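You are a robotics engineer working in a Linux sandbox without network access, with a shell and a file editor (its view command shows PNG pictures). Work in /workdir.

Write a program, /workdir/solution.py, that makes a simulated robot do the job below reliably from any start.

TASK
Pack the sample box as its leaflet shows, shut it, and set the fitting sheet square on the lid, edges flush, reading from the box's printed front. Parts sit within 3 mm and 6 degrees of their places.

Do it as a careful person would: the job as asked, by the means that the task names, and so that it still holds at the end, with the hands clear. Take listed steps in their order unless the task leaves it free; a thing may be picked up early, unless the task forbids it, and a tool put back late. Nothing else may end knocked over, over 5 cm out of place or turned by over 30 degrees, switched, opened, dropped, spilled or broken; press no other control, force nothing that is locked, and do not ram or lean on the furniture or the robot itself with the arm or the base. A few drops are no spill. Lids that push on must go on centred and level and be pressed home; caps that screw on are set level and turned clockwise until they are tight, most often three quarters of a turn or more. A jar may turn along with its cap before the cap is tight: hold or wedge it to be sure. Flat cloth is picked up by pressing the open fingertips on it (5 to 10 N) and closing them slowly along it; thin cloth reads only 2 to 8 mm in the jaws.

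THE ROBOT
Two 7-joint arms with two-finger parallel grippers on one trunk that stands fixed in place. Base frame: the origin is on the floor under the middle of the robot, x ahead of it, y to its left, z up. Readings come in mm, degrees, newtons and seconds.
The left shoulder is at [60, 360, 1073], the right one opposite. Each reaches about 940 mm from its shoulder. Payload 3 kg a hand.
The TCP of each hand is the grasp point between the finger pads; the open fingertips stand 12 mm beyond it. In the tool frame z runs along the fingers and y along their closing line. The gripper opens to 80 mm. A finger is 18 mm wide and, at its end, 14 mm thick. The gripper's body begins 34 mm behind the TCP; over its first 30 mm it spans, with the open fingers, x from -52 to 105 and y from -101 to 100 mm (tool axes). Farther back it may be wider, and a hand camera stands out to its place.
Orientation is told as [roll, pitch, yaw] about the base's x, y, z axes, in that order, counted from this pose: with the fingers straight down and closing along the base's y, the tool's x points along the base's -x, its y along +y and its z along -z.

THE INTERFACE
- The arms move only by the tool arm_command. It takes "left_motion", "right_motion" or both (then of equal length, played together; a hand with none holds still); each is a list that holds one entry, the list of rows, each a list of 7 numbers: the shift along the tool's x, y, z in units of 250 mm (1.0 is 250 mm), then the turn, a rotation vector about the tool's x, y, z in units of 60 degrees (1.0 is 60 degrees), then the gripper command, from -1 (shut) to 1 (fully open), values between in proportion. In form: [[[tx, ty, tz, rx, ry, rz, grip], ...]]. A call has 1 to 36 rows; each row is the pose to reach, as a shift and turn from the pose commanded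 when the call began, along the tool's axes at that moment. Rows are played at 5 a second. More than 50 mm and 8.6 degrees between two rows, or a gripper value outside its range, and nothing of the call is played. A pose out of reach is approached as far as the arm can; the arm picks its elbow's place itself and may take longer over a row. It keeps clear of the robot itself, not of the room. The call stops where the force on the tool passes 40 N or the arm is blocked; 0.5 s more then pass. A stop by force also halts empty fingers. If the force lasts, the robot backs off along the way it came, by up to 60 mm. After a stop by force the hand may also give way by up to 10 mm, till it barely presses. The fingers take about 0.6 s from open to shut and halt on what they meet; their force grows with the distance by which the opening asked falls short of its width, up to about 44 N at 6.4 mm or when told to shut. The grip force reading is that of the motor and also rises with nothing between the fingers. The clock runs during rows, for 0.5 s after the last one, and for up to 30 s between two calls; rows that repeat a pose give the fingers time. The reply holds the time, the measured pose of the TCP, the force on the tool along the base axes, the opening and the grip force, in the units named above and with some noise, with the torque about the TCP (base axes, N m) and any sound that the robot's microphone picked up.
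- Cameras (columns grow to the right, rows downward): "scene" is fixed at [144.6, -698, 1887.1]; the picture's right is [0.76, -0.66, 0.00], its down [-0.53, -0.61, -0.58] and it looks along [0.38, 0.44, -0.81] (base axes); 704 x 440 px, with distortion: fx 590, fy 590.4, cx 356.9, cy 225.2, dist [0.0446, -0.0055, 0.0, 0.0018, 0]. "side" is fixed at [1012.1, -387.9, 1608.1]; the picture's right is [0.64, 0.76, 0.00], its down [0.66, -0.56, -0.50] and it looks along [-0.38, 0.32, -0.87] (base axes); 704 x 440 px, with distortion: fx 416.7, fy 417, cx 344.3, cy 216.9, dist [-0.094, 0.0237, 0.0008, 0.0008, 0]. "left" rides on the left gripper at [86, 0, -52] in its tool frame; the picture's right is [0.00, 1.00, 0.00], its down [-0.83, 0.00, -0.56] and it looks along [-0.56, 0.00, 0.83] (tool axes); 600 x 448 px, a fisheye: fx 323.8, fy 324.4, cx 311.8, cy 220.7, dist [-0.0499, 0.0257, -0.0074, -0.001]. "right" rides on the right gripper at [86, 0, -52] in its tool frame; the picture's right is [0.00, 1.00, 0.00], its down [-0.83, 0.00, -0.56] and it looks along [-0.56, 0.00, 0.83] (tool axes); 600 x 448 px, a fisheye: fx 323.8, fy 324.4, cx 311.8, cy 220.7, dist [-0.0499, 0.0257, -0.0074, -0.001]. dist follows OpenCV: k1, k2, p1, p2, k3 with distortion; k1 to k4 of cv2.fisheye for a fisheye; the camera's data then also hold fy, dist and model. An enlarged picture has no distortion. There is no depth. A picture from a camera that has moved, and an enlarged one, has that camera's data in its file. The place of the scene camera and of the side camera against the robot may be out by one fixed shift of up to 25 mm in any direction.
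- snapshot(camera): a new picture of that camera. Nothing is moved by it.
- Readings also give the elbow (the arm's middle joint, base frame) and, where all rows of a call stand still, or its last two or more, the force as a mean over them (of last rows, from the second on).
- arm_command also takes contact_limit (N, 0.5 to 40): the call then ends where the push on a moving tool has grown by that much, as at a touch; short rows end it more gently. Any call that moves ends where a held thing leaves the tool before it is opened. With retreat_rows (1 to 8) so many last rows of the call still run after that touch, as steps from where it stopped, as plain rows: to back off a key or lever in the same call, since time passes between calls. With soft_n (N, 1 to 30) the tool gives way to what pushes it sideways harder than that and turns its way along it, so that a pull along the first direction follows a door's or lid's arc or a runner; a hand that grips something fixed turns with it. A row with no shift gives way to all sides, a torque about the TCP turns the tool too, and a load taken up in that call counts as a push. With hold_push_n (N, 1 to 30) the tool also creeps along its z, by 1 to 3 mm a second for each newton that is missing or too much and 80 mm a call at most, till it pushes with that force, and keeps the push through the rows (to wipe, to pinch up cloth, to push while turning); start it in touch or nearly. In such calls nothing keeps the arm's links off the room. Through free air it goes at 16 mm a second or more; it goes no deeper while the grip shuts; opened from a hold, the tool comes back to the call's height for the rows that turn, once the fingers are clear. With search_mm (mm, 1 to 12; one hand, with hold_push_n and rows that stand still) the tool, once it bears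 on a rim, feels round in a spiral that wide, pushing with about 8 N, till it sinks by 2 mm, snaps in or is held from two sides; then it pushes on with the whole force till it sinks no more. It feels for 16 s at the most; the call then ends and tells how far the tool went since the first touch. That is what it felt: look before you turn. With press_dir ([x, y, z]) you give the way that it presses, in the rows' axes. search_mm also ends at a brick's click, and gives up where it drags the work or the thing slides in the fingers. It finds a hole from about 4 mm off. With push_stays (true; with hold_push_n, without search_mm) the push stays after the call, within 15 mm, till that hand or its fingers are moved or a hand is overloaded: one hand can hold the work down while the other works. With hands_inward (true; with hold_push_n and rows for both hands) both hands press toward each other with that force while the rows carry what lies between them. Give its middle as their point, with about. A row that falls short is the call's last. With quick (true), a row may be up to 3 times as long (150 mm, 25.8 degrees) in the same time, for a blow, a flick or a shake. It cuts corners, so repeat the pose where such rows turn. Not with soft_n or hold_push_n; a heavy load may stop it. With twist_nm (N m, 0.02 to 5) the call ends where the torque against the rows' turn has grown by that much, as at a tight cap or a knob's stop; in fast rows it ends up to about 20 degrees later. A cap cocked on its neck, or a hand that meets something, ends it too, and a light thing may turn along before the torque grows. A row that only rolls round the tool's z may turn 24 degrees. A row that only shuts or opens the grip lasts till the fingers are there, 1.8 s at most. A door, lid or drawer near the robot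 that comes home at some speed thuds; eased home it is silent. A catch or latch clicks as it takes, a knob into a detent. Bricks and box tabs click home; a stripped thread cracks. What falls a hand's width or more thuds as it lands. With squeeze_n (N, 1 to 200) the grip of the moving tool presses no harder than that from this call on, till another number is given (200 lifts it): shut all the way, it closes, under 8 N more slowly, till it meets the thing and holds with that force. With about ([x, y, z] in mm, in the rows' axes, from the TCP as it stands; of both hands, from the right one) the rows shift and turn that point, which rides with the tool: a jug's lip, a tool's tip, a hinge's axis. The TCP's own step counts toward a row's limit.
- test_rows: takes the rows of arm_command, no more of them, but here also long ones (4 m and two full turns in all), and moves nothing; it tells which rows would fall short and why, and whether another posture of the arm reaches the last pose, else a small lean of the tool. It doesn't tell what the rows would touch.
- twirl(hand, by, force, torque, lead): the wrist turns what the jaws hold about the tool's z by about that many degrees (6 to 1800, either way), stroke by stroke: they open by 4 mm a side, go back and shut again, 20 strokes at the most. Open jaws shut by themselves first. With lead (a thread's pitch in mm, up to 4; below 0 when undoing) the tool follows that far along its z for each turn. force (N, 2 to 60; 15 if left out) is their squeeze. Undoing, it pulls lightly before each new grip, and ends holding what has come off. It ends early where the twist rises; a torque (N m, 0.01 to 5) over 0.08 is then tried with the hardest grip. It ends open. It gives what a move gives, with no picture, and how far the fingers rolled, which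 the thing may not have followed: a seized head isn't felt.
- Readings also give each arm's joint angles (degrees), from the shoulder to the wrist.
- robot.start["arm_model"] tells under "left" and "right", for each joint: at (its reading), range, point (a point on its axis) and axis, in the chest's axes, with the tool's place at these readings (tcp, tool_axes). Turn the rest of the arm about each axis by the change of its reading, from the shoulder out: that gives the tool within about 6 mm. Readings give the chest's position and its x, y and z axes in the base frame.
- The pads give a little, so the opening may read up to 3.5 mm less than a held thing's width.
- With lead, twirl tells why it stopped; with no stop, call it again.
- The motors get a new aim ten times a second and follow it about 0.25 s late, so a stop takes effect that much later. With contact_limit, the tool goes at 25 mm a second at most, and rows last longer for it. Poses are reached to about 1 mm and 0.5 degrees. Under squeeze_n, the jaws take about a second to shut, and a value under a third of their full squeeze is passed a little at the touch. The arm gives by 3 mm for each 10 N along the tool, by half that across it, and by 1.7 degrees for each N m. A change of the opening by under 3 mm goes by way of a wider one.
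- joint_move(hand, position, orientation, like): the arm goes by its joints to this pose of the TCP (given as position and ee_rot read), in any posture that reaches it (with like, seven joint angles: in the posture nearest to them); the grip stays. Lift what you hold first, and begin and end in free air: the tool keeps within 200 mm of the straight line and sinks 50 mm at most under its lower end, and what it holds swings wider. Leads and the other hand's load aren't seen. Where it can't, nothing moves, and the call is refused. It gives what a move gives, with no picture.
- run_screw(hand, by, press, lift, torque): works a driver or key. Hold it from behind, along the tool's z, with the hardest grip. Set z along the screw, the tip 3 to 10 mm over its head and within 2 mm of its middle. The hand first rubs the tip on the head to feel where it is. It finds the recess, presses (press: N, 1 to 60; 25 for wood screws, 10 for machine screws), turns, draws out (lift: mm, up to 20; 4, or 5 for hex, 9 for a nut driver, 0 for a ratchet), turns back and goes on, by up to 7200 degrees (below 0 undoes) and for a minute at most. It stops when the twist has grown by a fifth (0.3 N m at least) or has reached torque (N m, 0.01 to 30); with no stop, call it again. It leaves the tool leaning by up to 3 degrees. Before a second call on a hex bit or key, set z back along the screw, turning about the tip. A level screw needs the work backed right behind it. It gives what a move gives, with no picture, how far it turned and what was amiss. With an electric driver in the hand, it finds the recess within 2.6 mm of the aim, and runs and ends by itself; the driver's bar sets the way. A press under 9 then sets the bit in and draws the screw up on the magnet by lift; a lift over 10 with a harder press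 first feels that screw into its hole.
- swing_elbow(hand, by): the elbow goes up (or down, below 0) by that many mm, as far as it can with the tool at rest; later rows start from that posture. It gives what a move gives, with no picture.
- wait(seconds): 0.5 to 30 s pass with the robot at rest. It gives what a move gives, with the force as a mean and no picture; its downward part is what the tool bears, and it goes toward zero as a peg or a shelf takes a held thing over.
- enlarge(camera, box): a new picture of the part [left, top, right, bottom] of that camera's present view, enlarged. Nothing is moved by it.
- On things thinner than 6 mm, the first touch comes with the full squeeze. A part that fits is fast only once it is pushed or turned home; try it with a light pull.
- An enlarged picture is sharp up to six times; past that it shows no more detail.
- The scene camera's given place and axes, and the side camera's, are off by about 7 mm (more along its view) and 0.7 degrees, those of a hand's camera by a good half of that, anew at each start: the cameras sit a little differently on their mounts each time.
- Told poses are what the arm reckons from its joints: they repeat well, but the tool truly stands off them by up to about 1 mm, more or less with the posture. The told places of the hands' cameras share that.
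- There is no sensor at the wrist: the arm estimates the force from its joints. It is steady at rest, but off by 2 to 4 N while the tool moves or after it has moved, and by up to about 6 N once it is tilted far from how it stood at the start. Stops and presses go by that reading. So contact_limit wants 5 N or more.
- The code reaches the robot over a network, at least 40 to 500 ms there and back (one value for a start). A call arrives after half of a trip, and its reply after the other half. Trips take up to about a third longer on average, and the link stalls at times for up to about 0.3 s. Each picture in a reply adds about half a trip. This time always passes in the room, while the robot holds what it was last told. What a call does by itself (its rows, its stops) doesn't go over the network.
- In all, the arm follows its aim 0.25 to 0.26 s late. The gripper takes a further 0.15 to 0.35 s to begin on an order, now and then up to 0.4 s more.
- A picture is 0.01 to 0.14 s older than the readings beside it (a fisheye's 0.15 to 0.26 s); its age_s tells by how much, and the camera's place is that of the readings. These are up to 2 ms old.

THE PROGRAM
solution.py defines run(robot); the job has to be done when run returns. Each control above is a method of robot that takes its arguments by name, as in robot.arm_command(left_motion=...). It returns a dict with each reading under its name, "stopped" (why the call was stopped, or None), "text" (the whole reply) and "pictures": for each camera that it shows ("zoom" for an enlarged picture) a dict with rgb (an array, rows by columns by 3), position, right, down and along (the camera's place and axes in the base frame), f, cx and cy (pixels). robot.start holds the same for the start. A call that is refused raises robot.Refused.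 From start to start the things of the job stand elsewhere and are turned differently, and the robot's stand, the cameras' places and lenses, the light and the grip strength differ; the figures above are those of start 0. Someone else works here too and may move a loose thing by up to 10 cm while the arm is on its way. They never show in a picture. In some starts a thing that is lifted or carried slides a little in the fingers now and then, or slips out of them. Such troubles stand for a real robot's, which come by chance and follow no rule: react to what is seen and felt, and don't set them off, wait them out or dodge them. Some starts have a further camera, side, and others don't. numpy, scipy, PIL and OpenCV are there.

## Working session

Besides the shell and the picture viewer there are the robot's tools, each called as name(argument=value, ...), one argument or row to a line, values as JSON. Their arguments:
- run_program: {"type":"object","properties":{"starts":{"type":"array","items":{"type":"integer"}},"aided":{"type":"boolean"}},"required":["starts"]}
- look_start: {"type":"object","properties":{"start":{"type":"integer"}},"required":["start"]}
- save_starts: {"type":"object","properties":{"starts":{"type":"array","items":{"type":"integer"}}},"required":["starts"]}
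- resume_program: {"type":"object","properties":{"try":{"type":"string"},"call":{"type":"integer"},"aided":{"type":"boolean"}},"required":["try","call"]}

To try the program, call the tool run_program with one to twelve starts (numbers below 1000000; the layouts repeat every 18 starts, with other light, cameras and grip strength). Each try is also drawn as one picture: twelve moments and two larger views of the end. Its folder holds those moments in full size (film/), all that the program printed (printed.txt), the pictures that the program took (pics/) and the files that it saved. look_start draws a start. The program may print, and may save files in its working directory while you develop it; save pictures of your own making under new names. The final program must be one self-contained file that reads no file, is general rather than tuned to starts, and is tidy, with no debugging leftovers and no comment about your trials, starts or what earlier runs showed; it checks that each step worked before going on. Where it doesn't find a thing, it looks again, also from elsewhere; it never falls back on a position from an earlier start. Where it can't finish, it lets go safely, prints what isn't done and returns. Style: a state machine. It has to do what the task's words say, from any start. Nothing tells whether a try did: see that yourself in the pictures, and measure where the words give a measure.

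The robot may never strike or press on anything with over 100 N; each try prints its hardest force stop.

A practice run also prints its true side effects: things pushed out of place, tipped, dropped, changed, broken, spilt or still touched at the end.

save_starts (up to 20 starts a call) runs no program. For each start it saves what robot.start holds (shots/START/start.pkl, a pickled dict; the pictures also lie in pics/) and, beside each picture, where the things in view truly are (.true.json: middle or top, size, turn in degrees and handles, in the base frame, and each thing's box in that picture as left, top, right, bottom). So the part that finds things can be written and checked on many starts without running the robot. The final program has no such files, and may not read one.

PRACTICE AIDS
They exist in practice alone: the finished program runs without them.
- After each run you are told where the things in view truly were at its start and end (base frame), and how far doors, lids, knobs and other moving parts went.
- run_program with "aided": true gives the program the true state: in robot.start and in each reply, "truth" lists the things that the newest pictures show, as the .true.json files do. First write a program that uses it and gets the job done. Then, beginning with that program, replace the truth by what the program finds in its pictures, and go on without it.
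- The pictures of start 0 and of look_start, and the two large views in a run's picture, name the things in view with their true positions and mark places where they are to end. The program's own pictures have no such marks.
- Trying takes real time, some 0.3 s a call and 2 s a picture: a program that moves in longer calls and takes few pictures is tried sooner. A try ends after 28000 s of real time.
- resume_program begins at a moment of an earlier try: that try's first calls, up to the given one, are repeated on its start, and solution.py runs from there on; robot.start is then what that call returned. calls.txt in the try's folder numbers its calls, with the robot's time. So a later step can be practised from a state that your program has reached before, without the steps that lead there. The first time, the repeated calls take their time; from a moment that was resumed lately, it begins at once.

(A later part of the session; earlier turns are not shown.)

run_program(
  starts=[10,17,11],
  aided=true,
)

```text
start 10: the program ran to its end; ended at 179 s after 96 calls; force stops 0; side effects: none; picture: runs/037_start10/film.png
truly, at the start (base frame, mm): white sample box middle [596.0, -53.0, 759.0], turned -79.0 degrees; sample rail middle [791.0, -312.0, 740.0], turned -91.0 degrees; large show block middle [691.0, -271.0, 743.0], turned -142.0 degrees; medium show block middle [866.0, -290.0, 741.0], turned -96.0 degrees; small show block middle [597.0, -349.0, 740.0], turned 125.0 degrees; yellow grease pot middle [477.0, -316.0, 744.0], turned -56.0 degrees; white cap pot middle [744.0, -357.0, 743.0], turned -140.0 degrees; orange seal pack middle [585.0, -265.0, 742.0], turned -101.0 degrees; fitting sheet middle [615.0, 190.0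, 765.0], turned -17.0 degrees; blue camera head middle [572.0, -438.0, 779.0], turned -90.0 degrees; sample box lid middle [739.0, -25.0, 827.0], turned to 150.0 degrees (shut 0.0, open 150.0); sheet rest middle [615.0, 190.0, 747.0], turned -101.0 degrees; green magnet head middle [634.0, -438.0, 781.0], turned -90.0 degrees; red probe head middle [696.0, -438.0, 775.0], turned -90.0 degrees; tool block middle [665.0, -438.0, 763.0], turned -90.0 degrees; dock post middle [645.0, -528.0, 775.0], turned -94.0 degrees
truly, at the end (base frame, mm): white sample box middle [597.0, -60.0, 759.0], turned -80.0 degrees; sample rail middle [791.0, -312.0, 740.0], turned -91.0 degrees; large show block middle [691.0, -271.0, 743.0], turned -142.0 degrees; medium show block middle [866.0, -290.0, 741.0], turned -96.0 degrees; small show block middle [597.0, -349.0, 740.0], turned 125.0 degrees; yellow grease pot middle [477.0, -316.0, 744.0], turned -56.0 degrees; white cap pot middle [744.0, -357.0, 743.0], turned -140.0 degrees; orange seal pack middle [585.0, -265.0, 742.0], turned -101.0 degrees; fitting sheet middle [597.0, -61.0, 791.0], turned -80.0 degrees; blue camera head middle [572.0, -438.0, 779.0], turned -90.0 degrees; green magnet head middle [634.0, -438.0, 781.0], turned -90.0 degrees; red probe head middle [696.0, -438.0, 775.0], turned -90.0 degrees; dock post middle [645.0, -528.0, 775.0], turned -94.0 degrees; tool block middle [665.0, -438.0, 763.0], turned -90.0 degrees
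truly, parts that move: sample box lid turns from 0 (shut) to 150 (open) degrees: 150 at the start, -0 to 150 on the way, -0 at the end
Not done: pack the rail, pack the small block, pack the medium block, pack the large block, pack the white pot

start 17: the program ran to its end; ended at 189 s after 102 calls; force stops 0; side effects: none; picture: runs/037_start17/film.png
truly, at the start (base frame, mm): white sample box middle [611.0, 85.0, 759.0], turned -88.0 degrees; sample rail middle [787.0, 6.0, 740.0], turned 20.0 degrees; large show block middle [486.0, 14.0, 743.0], turned 82.0 degrees; medium show block middle [718.0, -114.0, 741.0], turned -32.0 degrees; small show block middle [621.0, -136.0, 740.0], turned 39.0 degrees; yellow grease pot middle [490.0, -92.0, 744.0], turned -91.0 degrees; white cap pot middle [497.0, -195.0, 743.0], turned -63.0 degrees; orange seal pack middle [564.0, -86.0, 742.0], turned -89.0 degrees; fitting sheet middle [716.0, 315.0, 765.0], turned 4.0 degrees; blue camera head middle [572.0, -288.0, 779.0], turned -90.0 degrees; green magnet head middle [634.0, -288.0, 781.0], turned -90.0 degrees; red probe head middle [696.0, -288.0, 775.0], turned -90.0 degrees; tool block middle [665.0, -288.0, 763.0], turned -90.0 degrees; dock post middle [645.0, -378.0, 775.0], turned -94.0 degrees; yellow nozzle head middle [758.0, -288.0, 776.0], turned -90.0 degrees; dock post middle [745.0, -378.0, 775.0], turned -85.0 degrees
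truly, at the end (base frame, mm): white sample box middle [610.0, 80.0, 759.0], turned -90.0 degrees; sample rail middle [787.0, 6.0, 740.0], turned 20.0 degrees; large show block middle [486.0, 14.0, 743.0], turned 82.0 degrees; medium show block middle [718.0, -114.0, 741.0], turned -32.0 degrees; small show block middle [621.0, -136.0, 740.0], turned 39.0 degrees; yellow grease pot middle [490.0, -92.0, 744.0], turned -91.0 degrees; white cap pot middle [497.0, -195.0, 743.0], turned -63.0 degrees; orange seal pack middle [564.0, -86.0, 742.0], turned -89.0 degrees; fitting sheet middle [611.0, 80.0, 791.0], turned -89.0 degrees; blue camera head middle [572.0, -288.0, 779.0], turned -90.0 degrees; green magnet head middle [634.0, -288.0, 781.0], turned -90.0 degrees; dock post middle [645.0, -378.0, 775.0], turned -94.0 degrees; red probe head middle [696.0, -288.0, 775.0], turned -90.0 degrees; dock beam middle [560.0, -598.0, 747.0], turned -90.0 degrees; tool block middle [665.0, -288.0, 763.0], turned -90.0 degrees; beam rest middle [560.0, -598.0, 736.0], turned -90.0 degrees
truly, parts that move: sample box lid turns from 0 (shut) to 150 (open) degrees: 150 at the start, -0 to 150 on the way, -0 at the end
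Not done: pack the rail, pack the small block, pack the medium block, pack the large block, pack the white pot

start 11: the program ran to its end; ended at 231 s after 116 calls; force stops 0; side effects: none; picture: runs/037_start11/film.png
truly, at the start (base frame, mm): white sample box middle [680.0, -100.0, 759.0], turned -90.0 degrees; sample rail middle [887.0, -326.0, 740.0], turned 106.0 degrees; large show block middle [844.0, -188.0, 743.0], turned 173.0 degrees; medium show block middle [589.0, -347.0, 741.0], turned 142.0 degrees; small show block middle [637.0, -421.0, 740.0], turned -40.0 degrees; yellow grease pot middle [747.0, -336.0, 744.0], turned -125.0 degrees; white cap pot middle [602.0, -282.0, 743.0], turned -22.0 degrees; orange seal pack middle [697.0, -260.0, 742.0], turned -13.0 degrees; fitting sheet middle [750.0, 128.0, 765.0], turned -17.0 degrees; blue camera head middle [672.0, -488.0, 779.0], turned -90.0 degrees; sheet rest middle [750.0, 128.0, 747.0], turned -101.0 degrees; sample box lid middle [825.0, -100.0, 827.0], turned to 150.0 degrees (shut 0.0, open 150.0); green magnet head middle [734.0, -488.0, 781.0], turned -90.0 degrees
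truly, at the end (base frame, mm): white sample box middle [677.0, -107.0, 759.0], turned -91.0 degrees; sample rail middle [887.0, -326.0, 740.0], turned 106.0 degrees; large show block middle [844.0, -188.0, 743.0], turned 173.0 degrees; medium show block middle [589.0, -347.0, 741.0], turned 142.0 degrees; small show block middle [637.0, -421.0, 740.0], turned -40.0 degrees; yellow grease pot middle [747.0, -336.0, 744.0], turned -125.0 degrees; white cap pot middle [602.0, -282.0, 743.0], turned -22.0 degrees; orange seal pack middle [697.0, -260.0, 742.0], turned -13.0 degrees; fitting sheet middle [678.0, -107.0, 791.0], turned -91.0 degrees; blue camera head middle [672.0, -488.0, 779.0], turned -90.0 degrees; green magnet head middle [734.0, -488.0, 781.0], turned -90.0 degrees
truly, parts that move: sample box lid turns from 0 (shut) to 150 (open) degrees: 150 at the start, -0 to 150 on the way, -0 at the end
Not done: pack the rail, pack the small block, pack the medium block, pack the large block, pack the white pot
```

```bash
cd /workdir; for s in 10 17 11; do sed -n '/lay_sheet/,$p' runs/037_start$s/log.txt | grep -v "sheet None\|STOP\|short left \[[0-3]\.\|square_sheet" | cut -c1-130 | head -24; done
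```

```text
#65 t=117 lay_sheet 
  #66 J [  44.   -1.  -18.  152. -143.   47.   65.] [532. 194. 950.] yaw -95 lean 71 elbow [ 129.  329. 1391.]
  #67 J [  47.   20.  -13.   98.    9.   56. -126.] [ 600.  -44. 1040.] yaw -157 lean 7 elbow [ 199.  237. 1342.]
  #68 J [ -46.   73.   72.  142.  -12.  -31. -165.] [559.  33. 950.] yaw -157 lean 74 elbow [ 331.  529. 1142.]
  #70 J [ -44.   84.   64.  137.  -20.  -32. -170.] [558.  32. 868.] yaw -157 lean 74 elbow [ 341.  527. 1068.]
  #71 J [ -44.   88.   62.  136.  -23.  -33. -171.] [558.  33. 849.] yaw -157 lean 74 elbow [ 339.  527. 1047.]
  #72 J [ -43.   86.   62.  136.  -22.  -33. -170.] [559.  31. 851.] yaw -157 lean 74 elbow [ 342.  524. 1054.]
  #73 J [ -42.   82.   62.  136.  -18.  -32. -168.] [559.  30. 853.] yaw -156 lean 71 elbow [ 347.  516. 1078.]
  #74 J [ -37.   74.   63.  136.   -7.  -32. -168.] [562.  26. 851.] yaw -155 lean 64 elbow [ 355.  492. 1122.]
  #75 J [ -30.   61.   60.  135.    5.  -29. -163.] [566.  19. 848.] yaw -154 lean 54 elbow [ 354.  444. 1188.]
  #76 J [ -36.   62.   62.  139.    4.  -28. -166.] [560.  55. 849.] yaw -154 lean 54 elbow [ 342.  478. 1189.]
  #77 J [ -50.   41.   80.  144.    8.  -15. -152.] [560.  54. 990.] yaw -154 lean 54 elbow [ 262.  475. 1302.]
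   posture left [40.8, 31.3, -9.7, 86.8, 22.7, 77.8, 43.6]
#78 t=152 locate_sheet 
  #79 J [ 41.  31. -10.  87.  23.  78.  44.] [572. -42. 979.] yaw 20 lean 22 elbow [ 246.  218. 1301.]
   v080 no box
  #81 J [ 33.  10. -14. 118.  14.  73.  22.] [526. 162. 978.] yaw 10 lean 22 elbow [ 185.  303. 1369.]
   v082 sheet [1.98 0.59 0.19] [  -0.     -0.   -178.54]
   v084 sheet [1.85 0.15 0.7 ] [0.   0.   1.45]
   v094 sheet [ 1.01  0.15 -0.3 ] [0.   0.   0.09]
Not done: pack the rail, pack the small block, pack the medium block, pack the large block, pack the white pot, pack the orange pa
calls 96 time 179.3 cpu 14
#61 t=113 lay_sheet 
  #62 J [  31.   11.  -20.  136. -138.   40.   65.] [640. 294. 950.] yaw -78 lean 70 elbow [ 190.  314. 1369.]
  #63 J [  14.   14.   10.  104.   -3.   62. -132.] [ 635.  121. 1050.] yaw -156 lean 0 elbow [ 207.  310. 1360.]
  #64 J [ -72.   67.   80.  136.   29.   16. -209.] [596. 176. 950.] yaw -171 lean 73 elbow [ 231.  616. 1182.]
  #66 J [ -71.   83.   70.  134.   -1.   12. -196.] [595. 177. 866.] yaw -171 lean 73 elbow [ 239.  633. 1081.]
  #67 J [ -70.   86.   68.  133.   -2.   12. -197.] [596. 176. 849.] yaw -170 lean 74 elbow [ 241.  632. 1067.]
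  #68 J [ -70.   85.   68.  133.   -2.   12. -197.] [596. 176. 852.] yaw -171 lean 73 elbow [ 241.  632. 1071.]
  #69 J [ -68.   82.   68.  134.   -5.   11. -192.] [595. 173. 852.] yaw -170 lean 70 elbow [ 248.  627. 1084.]
  #70 J [ -64.   75.   68.  134.   -4.    8. -187.] [598. 168. 852.] yaw -169 lean 64 elbow [ 264.  610. 1124.]
  #71 J [ -58.   64.   66.  134.   -2.    6. -180.] [600. 162. 849.] yaw -169 lean 55 elbow [ 282.  573. 1181.]
  #72 J [ -63.   64.   66.  134.   -4.   10. -181.] [600. 198. 849.] yaw -169 lean 55 elbow [ 261.  593. 1181.]
  #73 J [ -75.   52.   85.  137.    2.   20. -172.] [599. 197. 990.] yaw -168 lean 54 elbow [ 204.  585. 1261.]
   posture left [10.2, 23.7, 13.8, 98.6, 7.2, 76.8, 31.7]
#74 t=150 locate_sheet 
  #75 J [10. 24. 14. 99.  7. 77. 32.] [589. 101. 979.] yaw 11 lean 22 elbow [ 254.  304. 1330.]
   v076 no box
  #77 J [ -2.  14.   7. 111.   0.  77.   5.] [580. 311. 979.] yaw 0 lean 22 elbow [ 217.  355. 1359.]
   v078 sheet [-4.13  0.9   0.14] [  -0.     -0.   -178.94]
   v080 sheet [-4.42  0.67  0.16] [0.   0.   1.08]
   v090 sheet [-0.22  1.41  0.12] [0.   0.   0.44]
   v100 sheet [0.3  0.26 0.5 ] [0.   0.   0.35]
Not done: pack the rail, pack the small block, pack the medium block, pack the large block, pack the white pot, pack the orange pa
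calls 102 time 189.4 cpu 14
#65 t=131 lay_sheet 
  #66 J [  31.   19.   -7.  124. -138.   38.   60.] [668. 131. 950.] yaw -94 lean 71 elbow [ 219.  276. 1346.]
  #67 J [  26.   55.   26.   40.  -21.   88. -126.] [ 686. -103. 1050.] yaw -168 lean 0 elbow [ 315.  196. 1193.]
  #68 J [ -39.   81.   76.  118.   -8.   -4. -175.] [659. -10. 951.] yaw -168 lean 74 elbow [ 354.  498. 1104.]
  #70 J [ -38.   92.   71.  114.  -14.   -4. -180.] [659. -10. 867.] yaw -169 lean 74 elbow [ 356.  493. 1038.]
  #71 J [ -38.   94.   70.  113.  -15.   -5. -181.] [659. -11. 849.] yaw -168 lean 74 elbow [ 354.  491. 1021.]
  #72 J [ -38.   93.   70.  113.  -15.   -4. -180.] [658. -12. 851.] yaw -168 lean 74 elbow [ 356.  490. 1028.]
  #73 J [ -36.   89.   69.  113.  -13.   -5. -177.] [660. -13. 852.] yaw -166 lean 71 elbow [ 362.  483. 1049.]
  #74 J [ -31.   80.   65.  112.   -9.   -5. -171.] [661. -19. 852.] yaw -166 lean 64 elbow [ 370.  460. 1096.]
  #75 J [ -23.   66.   58.  110.    3.   -3. -168.] [663. -26. 848.] yaw -165 lean 55 elbow [ 370.  414. 1159.]
  #76 J [ -29.   66.   60.  114.    1.   -2. -170.] [665.  10. 849.] yaw -165 lean 55 elbow [ 363.  444. 1161.]
  #77 J [ -35.   50.   69.  117.    6.    6. -161.] [664.  10. 990.] yaw -165 lean 55 elbow [ 317.  446. 1255.]
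   posture left [24.7, 47.9, 14.1, 59.7, 4.8, 89.5, 43.4]
#78 t=169 locate_sheet 
  #79 J [25. 48. 14. 60.  5. 90. 43.] [624. -66. 979.] yaw 8 lean 22 elbow [ 313.  221. 1225.]
   v080 no box
  #81 J [11. 35. 11. 80.  1. 86. 20.] [654. 124. 980.] yaw -2 lean 22 elbow [ 298.  296. 1287.]
   v082 no box
   v082 sheet [-3.1  -0.17  0.11] [  -0.     -0.   -179.35]
   v084 sheet [-3.71 -0.55 -0.03] [0.   0.   0.79]
   v094 sheet [-0.76  0.05  0.27] [0.   0.   0.26]
   v104 sheet [-0.69 -0.28  0.3 ] [0.  0.  0.3]
   v114 sheet [0.05 0.08 0.55] [0.   0.   0.25]
Not done: pack the rail, pack the small block, pack the medium block, pack the large block, pack the white pot, pack the orange pa
```

```bash
cd /workdir; ls; ls runs | tail -8; wc -l src/*; cat src/10_base.py
```

```text
__pycache__
build.py
exp
mk.sh
pics
runs
shots
solution.py
src
start0
tools
034_start10
034_start7
035_start10
035_start17
036_start10
037_start10
037_start11
037_start17
   325 src/10_base.py
   345 src/20_things.py
   277 src/30_vision.py
   367 src/40_scene.py
   355 src/50_plan.py
   642 src/60_job.py
  2311 total
"""Pack the sample box as its leaflet shows, shut it and square the fitting sheet on its lid.

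Lengths are in mm and angles in degrees. Poses are 4 x 4 matrices. The box's frame lies on the
table under the middle of the box, with x toward the hinge and y to the left of someone who faces
the printed front.
"""
from collections import Counter
from dataclasses import dataclass
from functools import lru_cache
from itertools import product

import cv2
import numpy as np
from scipy import ndimage
from scipy.linalg import block_diag
from scipy.spatial.transform import Rotation

HANDS = ("right", "left")
UP = np.array([0.0, 0.0, 1.0])


class Trouble(Exception):
    """A step that cannot be finished."""


# ---------------------------------------------------------------- geometry

def shift(x=0.0, y=0.0, z=0.0):
    pose = np.eye(4)
    pose[:3, 3] = x, y, z
    return pose


def turn(x=0.0, y=0.0, z=0.0):
    """The rotation with this rotation vector."""
    pose = np.eye(4)
    pose[:3, :3] = cv2.Rodrigues(np.radians([x, y, z], dtype=float))[0]
    return pose


def inverse(pose):
    back = np.eye(4)
    back[:3, :3] = pose[:3, :3].T
    back[:3, 3] = -pose[:3, :3].T @ pose[:3, 3]
    return back


def place_of(pose):
    return pose[:3, 3]


def turn_of(pose):
    only = pose.copy()
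    only[:3, 3] = 0
    return only


def rotvec(pose):
    return Rotation.from_matrix(pose[:3, :3]).as_rotvec(degrees=True)


def carry(pose, points):
    return np.asarray(points, float) @ pose[:3, :3].T + pose[:3, 3]


def nudge(step):
    """The small motion with these three shifts and three turns."""
    return shift(*step[:3]) @ turn(*step[3:6])


def gap(a, b):
    """The distance and the angle between two poses."""
    between = inverse(a) @ b
    return np.linalg.norm(place_of(between)), np.linalg.norm(rotvec(between))


def heading(pose):
    return np.degrees(np.arctan2(pose[1, 0], pose[0, 0]))


def tilt(pose):
    return np.degrees(np.arccos(np.clip(pose[2, 2], -1, 1)))


def levelled(pose):
    return shift(*place_of(pose)) @ turn(z=heading(pose))


def wrap(angle, period=360.0):
    return (angle + period / 2) % period - period / 2


def unit(vectors):
    return vectors / np.maximum(np.linalg.norm(vectors, axis=-1, keepdims=True), 1e-9)


def sin(angle):
    return np.sin(np.radians(angle))


def cos(angle):
    return np.cos(np.radians(angle))


def cuboid(pose, x, y, z):
    """A cuboid, as its middle's pose and its half sizes, from its spans in the given frame."""
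    spans = np.array([x, y, z], float)
    return pose @ shift(*spans.mean(1)), np.abs(spans[:, 1] - spans[:, 0]) / 2


def screened(eye, points, cuboids):
    """Which points have one of the cuboids between them and the eye."""
    rays = points.reshape(-1, 3) - eye
    ways, hidden = unit(rays), np.zeros(len(rays), bool)
    for pose, half in cuboids:
        toward = place_of(pose) - eye
        tangent = toward @ toward - half @ half
        near = ways @ toward > (np.sqrt(tangent) if tangent > 0 else -np.inf)
        start, way = -toward @ pose[:3, :3], rays[near] @ pose[:3, :3] + 1e-9
        low, high = (-half - start) / way, (half - start) / way
        enter, leave = np.minimum(low, high).max(1), np.maximum(low, high).min(1)
        hidden[near] |= (enter < leave) & (enter < 1) & (leave > 0)
    return hidden.reshape(points.shape[:-1])


# ---------------------------------------------------------------- the arms

FINGERS_DOWN = np.diag([-1.0, 1.0, -1.0, 1.0])
TIP, FINGER_WIDTH = 12.0, 18.0
FULL_OPENING, WIDEST_GRASP = 80.0, 66.0
UPPER_ARM, LOWER_ARM, WRIST_BACK, WRIST_ASIDE = 327.0, 393.0, 207.0, 88.0
EASY_REACH, LONGEST_REACH = 690.0, 715.0
HOME_POSTURE = [0.0, 20.0, 0.0, 120.0, 0.0, 45.0, 0.0]
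ROWS_A_CALL = 36


def tool_pose(place, yaw=0.0, pitch=0.0, roll=0.0):
    """The tool pointing down, pitched about its closing line, rolled, and yawed."""
    return shift(*place) @ turn(z=yaw) @ turn(x=roll) @ turn(y=pitch) @ FINGERS_DOWN


def yaw_of(pose):
    """How far the tool is turned about the upright, whichever way it leans."""
    return np.degrees(np.arctan2(-pose[1, 0] - pose[0, 1], pose[1, 1] - pose[0, 0]))


def yaw_and_lean(pose):
    """Splits the tool's turn into a yaw and the lean that is left in the yawed frame."""
    yaw = yaw_of(pose)
    return yaw, rotvec(turn(z=-yaw) @ pose @ FINGERS_DOWN)


class Arm:
    """One arm: its readings, its reach and its moves."""

    def __init__(self, robot, name):
        self.robot, self.name = robot, name
        self.side = 1 if name == "left" else -1
        self.read(robot.start)
        self.jaws = self.opening
        self.shoulder = np.add(robot.start["chest position"], robot.start["arm_model"][name]["point"][0])
        self.mount = inverse(self.pose) @ camera_pose(robot.start["pictures"][name])

    def read(self, reply):
        pose = shift(*reply[self.name + "_position"])
        pose[:3, :3] = Rotation.from_euler("xyz", reply[self.name + "_ee_rot"], degrees=True).as_matrix()
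        self.pose = pose @ FINGERS_DOWN
        self.opening, self.elbow = reply[self.name + "_gripper_width"], np.array(reply[self.name + "_elbow"])
        self.stopped = reply.get("stopped")
        self.lost_hold = "left the tool" in (self.stopped or "")

    def picture(self):
        picture = self.robot.snapshot(camera=self.name)["pictures"][self.name]
        self.pose = camera_pose(picture) @ inverse(self.mount)
        return View(picture, self.name, self.pose, self.opening)

    def enlarge(self, view, points):
        """Adds an enlarged picture of these points to the view that the camera still has."""
        pixels, size = view.pixels(points), np.array(view.rgb.shape[1::-1]) - 1
        middle, half = pixels.mean(0), max(np.ptp(pixels, axis=0).max() / 2 + 12, 55)
        if view.framed(middle):
            box = np.clip([middle - half, middle + half], 0, size).astype(int).ravel().tolist()
            view.add_zoom(self.robot.enlarge(camera=self.name, box=box)["pictures"]["zoom"])

    def wrist(self, pose):
        """Where the wrist's middle lies when it faces the shoulder."""
        axis = pose[:3, 2]
        hub = place_of(pose) - WRIST_BACK * axis
        inward = self.shoulder - hub
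        return hub + WRIST_ASIDE * unit(inward - axis * (inward @ axis))

    def stretch(self, pose):
        return np.linalg.norm(self.wrist(pose) - self.shoulder)

    def middle_yaw(self, pose):
        """The tool's yaw at this place with the last joint in the middle of its range."""
        out = self.wrist(pose) - self.shoulder
        return np.degrees(np.arctan2(out[1], out[0])) - 45 * self.side

    def wind(self, pose):
        """About how far the last joint stands from the middle of its range."""
        return wrap(yaw_of(pose) - self.middle_yaw(pose))

    def bend(self, pose):
        """How far to the left of the arm's own bearing a level hand points."""
        out, ahead = place_of(pose) - WRIST_BACK * pose[:3, 2] - self.shoulder, pose[:3, 2]
        return np.degrees(np.arctan2(np.cross(out, ahead)[2], out[:2] @ ahead[:2]))

    def flex(self, pose):
        """About how much more steeply than the forearm the tool points down."""
        out, far = self.wrist(pose) - self.shoulder, self.stretch(pose)
        droop = np.arccos((LOWER_ARM ** 2 + far ** 2 - UPPER_ARM ** 2) / (2 * LOWER_ARM * far)) - np.arcsin(out[2] / far)
        return np.degrees(np.arctan2(-pose[2, 2], pose[:3, 2] @ unit(out * [1, 1, 0])) - droop) - 12

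    def reaches(self, pose, wind=145.0):
        """Whether the arm gets to the pose with its joints well inside their ranges; a leaning tool leaves less choice."""
        if self.stretch(pose) > LONGEST_REACH or abs(self.wind(pose)) > wind:
            return False
        return pose[2, 2] < -cos(20) or self.flex(pose) > max(3, (abs(self.wind(pose)) - 100) * 1.2)

    def drawn_in(self, pose, *like):
        """The pose, brought toward the shoulder until it is in easy reach, or no farther off than those like it."""
        limit = max([EASY_REACH] + [self.stretch(other) for other in like])
        while self.stretch(pose) > limit + 0.1:
            pose = shift(*(self.stretch(pose) - limit) * unit(self.shoulder - self.wrist(pose)) * [1, 1, 0]) @ pose
        return pose

    def viewpoint(self, eye, yaw, slant):
        """The tool's pose with its camera at this place, or as near as the arm gets, looking down at this slant."""
        pose = tool_pose((0, 0, 0), yaw, tilt(self.mount) - slant)
        return self.drawn_in(shift(*(eye - carry(pose, place_of(self.mount)))) @ pose)

    def line(self, start, end, step=45.0, swing=8.0):
        """Poses along a straight way; the yaw goes round the side that the last joint allows.

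        The left arm has postures of its own for its near-level poses, and takes the short way to them.
        """
        yaws = [self.middle_yaw(pose) + self.wind(pose) for pose in (start, end)]
        leans = [yaw_and_lean(pose)[1] for pose in (start, end)]
        if abs(wrap(yaws[1] - yaws[0])) < 25 or self.name == "left" and np.linalg.norm(leans, axis=1).max() > 58:
            yaws[1] = yaws[0] + wrap(yaws[1] - yaws[0])
        angle = np.hypot(yaws[1] - yaws[0], 1.3 * np.linalg.norm(leans[1] - leans[0]))
        count = int(max(gap(start, end)[0] / step, angle / swing)) + 1

        def between(share):
            place, yaw, lean = (first + (last - first) * share for first, last in ((place_of(start), place_of(end)), yaws, leans))
            pose = shift(*place) @ turn(z=yaw) @ turn(*lean) @ FINGERS_DOWN
            return self.drawn_in(pose, start, end) if angle > 25 else pose
        return [between(share) for share in np.arange(1, count + 1) / count]

    def way(self, stops, step=45.0, swing=8.0, dwell=0):
        """Poses through all the stops, resting at each corner for so many rows."""
        poses, last = [], self.pose
        for stop in stops:
            poses += poses[-1:] * dwell + self.line(last, stop, step, swing)
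            last = stop
        return poses

    def rows(self, poses, jaws):
        """Rows from the present pose; a turn is counted on past the half."""
        rows, last = [], np.zeros(3)
        for pose, width in zip(inverse(self.pose) @ np.array(poses), jaws):
            short = rotvec(pose)
            last = min((short, short - 360 * unit(short)), key=lambda way: np.linalg.norm(way - last))
            rows.append([*(place_of(pose) / 250).tolist(), *(last / 60).tolist(), float(np.clip(width / 40 - 1, -1, 1))])
        return rows

    def command(self, rows, **options):
        self.read(self.robot.arm_command(**{self.name + "_motion": [rows]}, **options))
        return not self.stopped

    def play(self, poses, jaws=None, **options):
        """Runs through the poses; tells whether the tool got to the last one."""
        steps = list(zip(poses, np.broadcast_to(self.jaws if jaws is None else jaws, len(poses))))
        steps.append(steps[-1])
        while steps:
            batch = []
            while steps and len(batch) < ROWS_A_CALL:
                pose, self.jaws = steps[0]
                way = self.line(batch[-1][0] if batch else self.pose, pose, 49.0, 8.4)
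                batch.append(steps.pop(0) if len(way) == 1 else (way[0], self.jaws))
            if not self.command(self.rows(*zip(*batch)), **options) or gap(self.pose, batch[-1][0])[0] > 150:
                return False
        distance, angle = gap(self.pose, poses[-1])
        return distance < 6 and angle < 3

    def move(self, *stops, jaws=None, step=45.0, swing=7.5, **options):
        return self.play(self.way(stops, step, swing, dwell=1), jaws, **options)

    def settle(self, pose, within=0.3, angle=0.15):
        """Takes up what a move has left over."""
        for _ in range(3):
            distance, off = gap(self.pose, pose)
            if distance < within and off < angle or not self.move(pose):
                return

    def grip(self, width, **options):
        self.jaws = width
        return self.command([[0.0] * 6 + [float(np.clip(width / 40 - 1, -1, 1))]] * 2, **options)

    def can_follow(self, stops):
        """Asks the robot whether the arm can go through these poses from where it is."""
        poses = self.way(stops, 400.0, 40.0)[:ROWS_A_CALL]
        try:
            reply = self.robot.test_rows(**{self.name + "_motion": [self.rows(poses, [self.jaws] * len(poses))]})
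        except self.robot.Refused:
            return False
        return "fall short" not in reply["text"]

    def take_posture(self, pose, joints):
        """Goes to a pose in free air, in the posture nearest to these joint angles."""
        orientation = Rotation.from_matrix((pose @ FINGERS_DOWN)[:3, :3]).as_euler("xyz", degrees=True)
        try:
            self.read(self.robot.joint_move(hand=self.name, position=place_of(pose).tolist(), orientation=orientation.tolist(), like=joints))
        except self.robot.Refused:
            return self.move(pose)
        return not self.stopped

    def raise_elbow(self):
        """Brings the elbow back over the line from the shoulder to the wrist, where the plans expect it."""
        if abs(unit(np.cross(UP, self.wrist(self.pose) - self.shoulder)) @ (self.elbow - self.shoulder)) > 70:
            self.read(self.robot.swing_elbow(hand=self.name, by=300))

    def rest(self, seconds=0.5):
        self.read(self.robot.wait(seconds=seconds))
```

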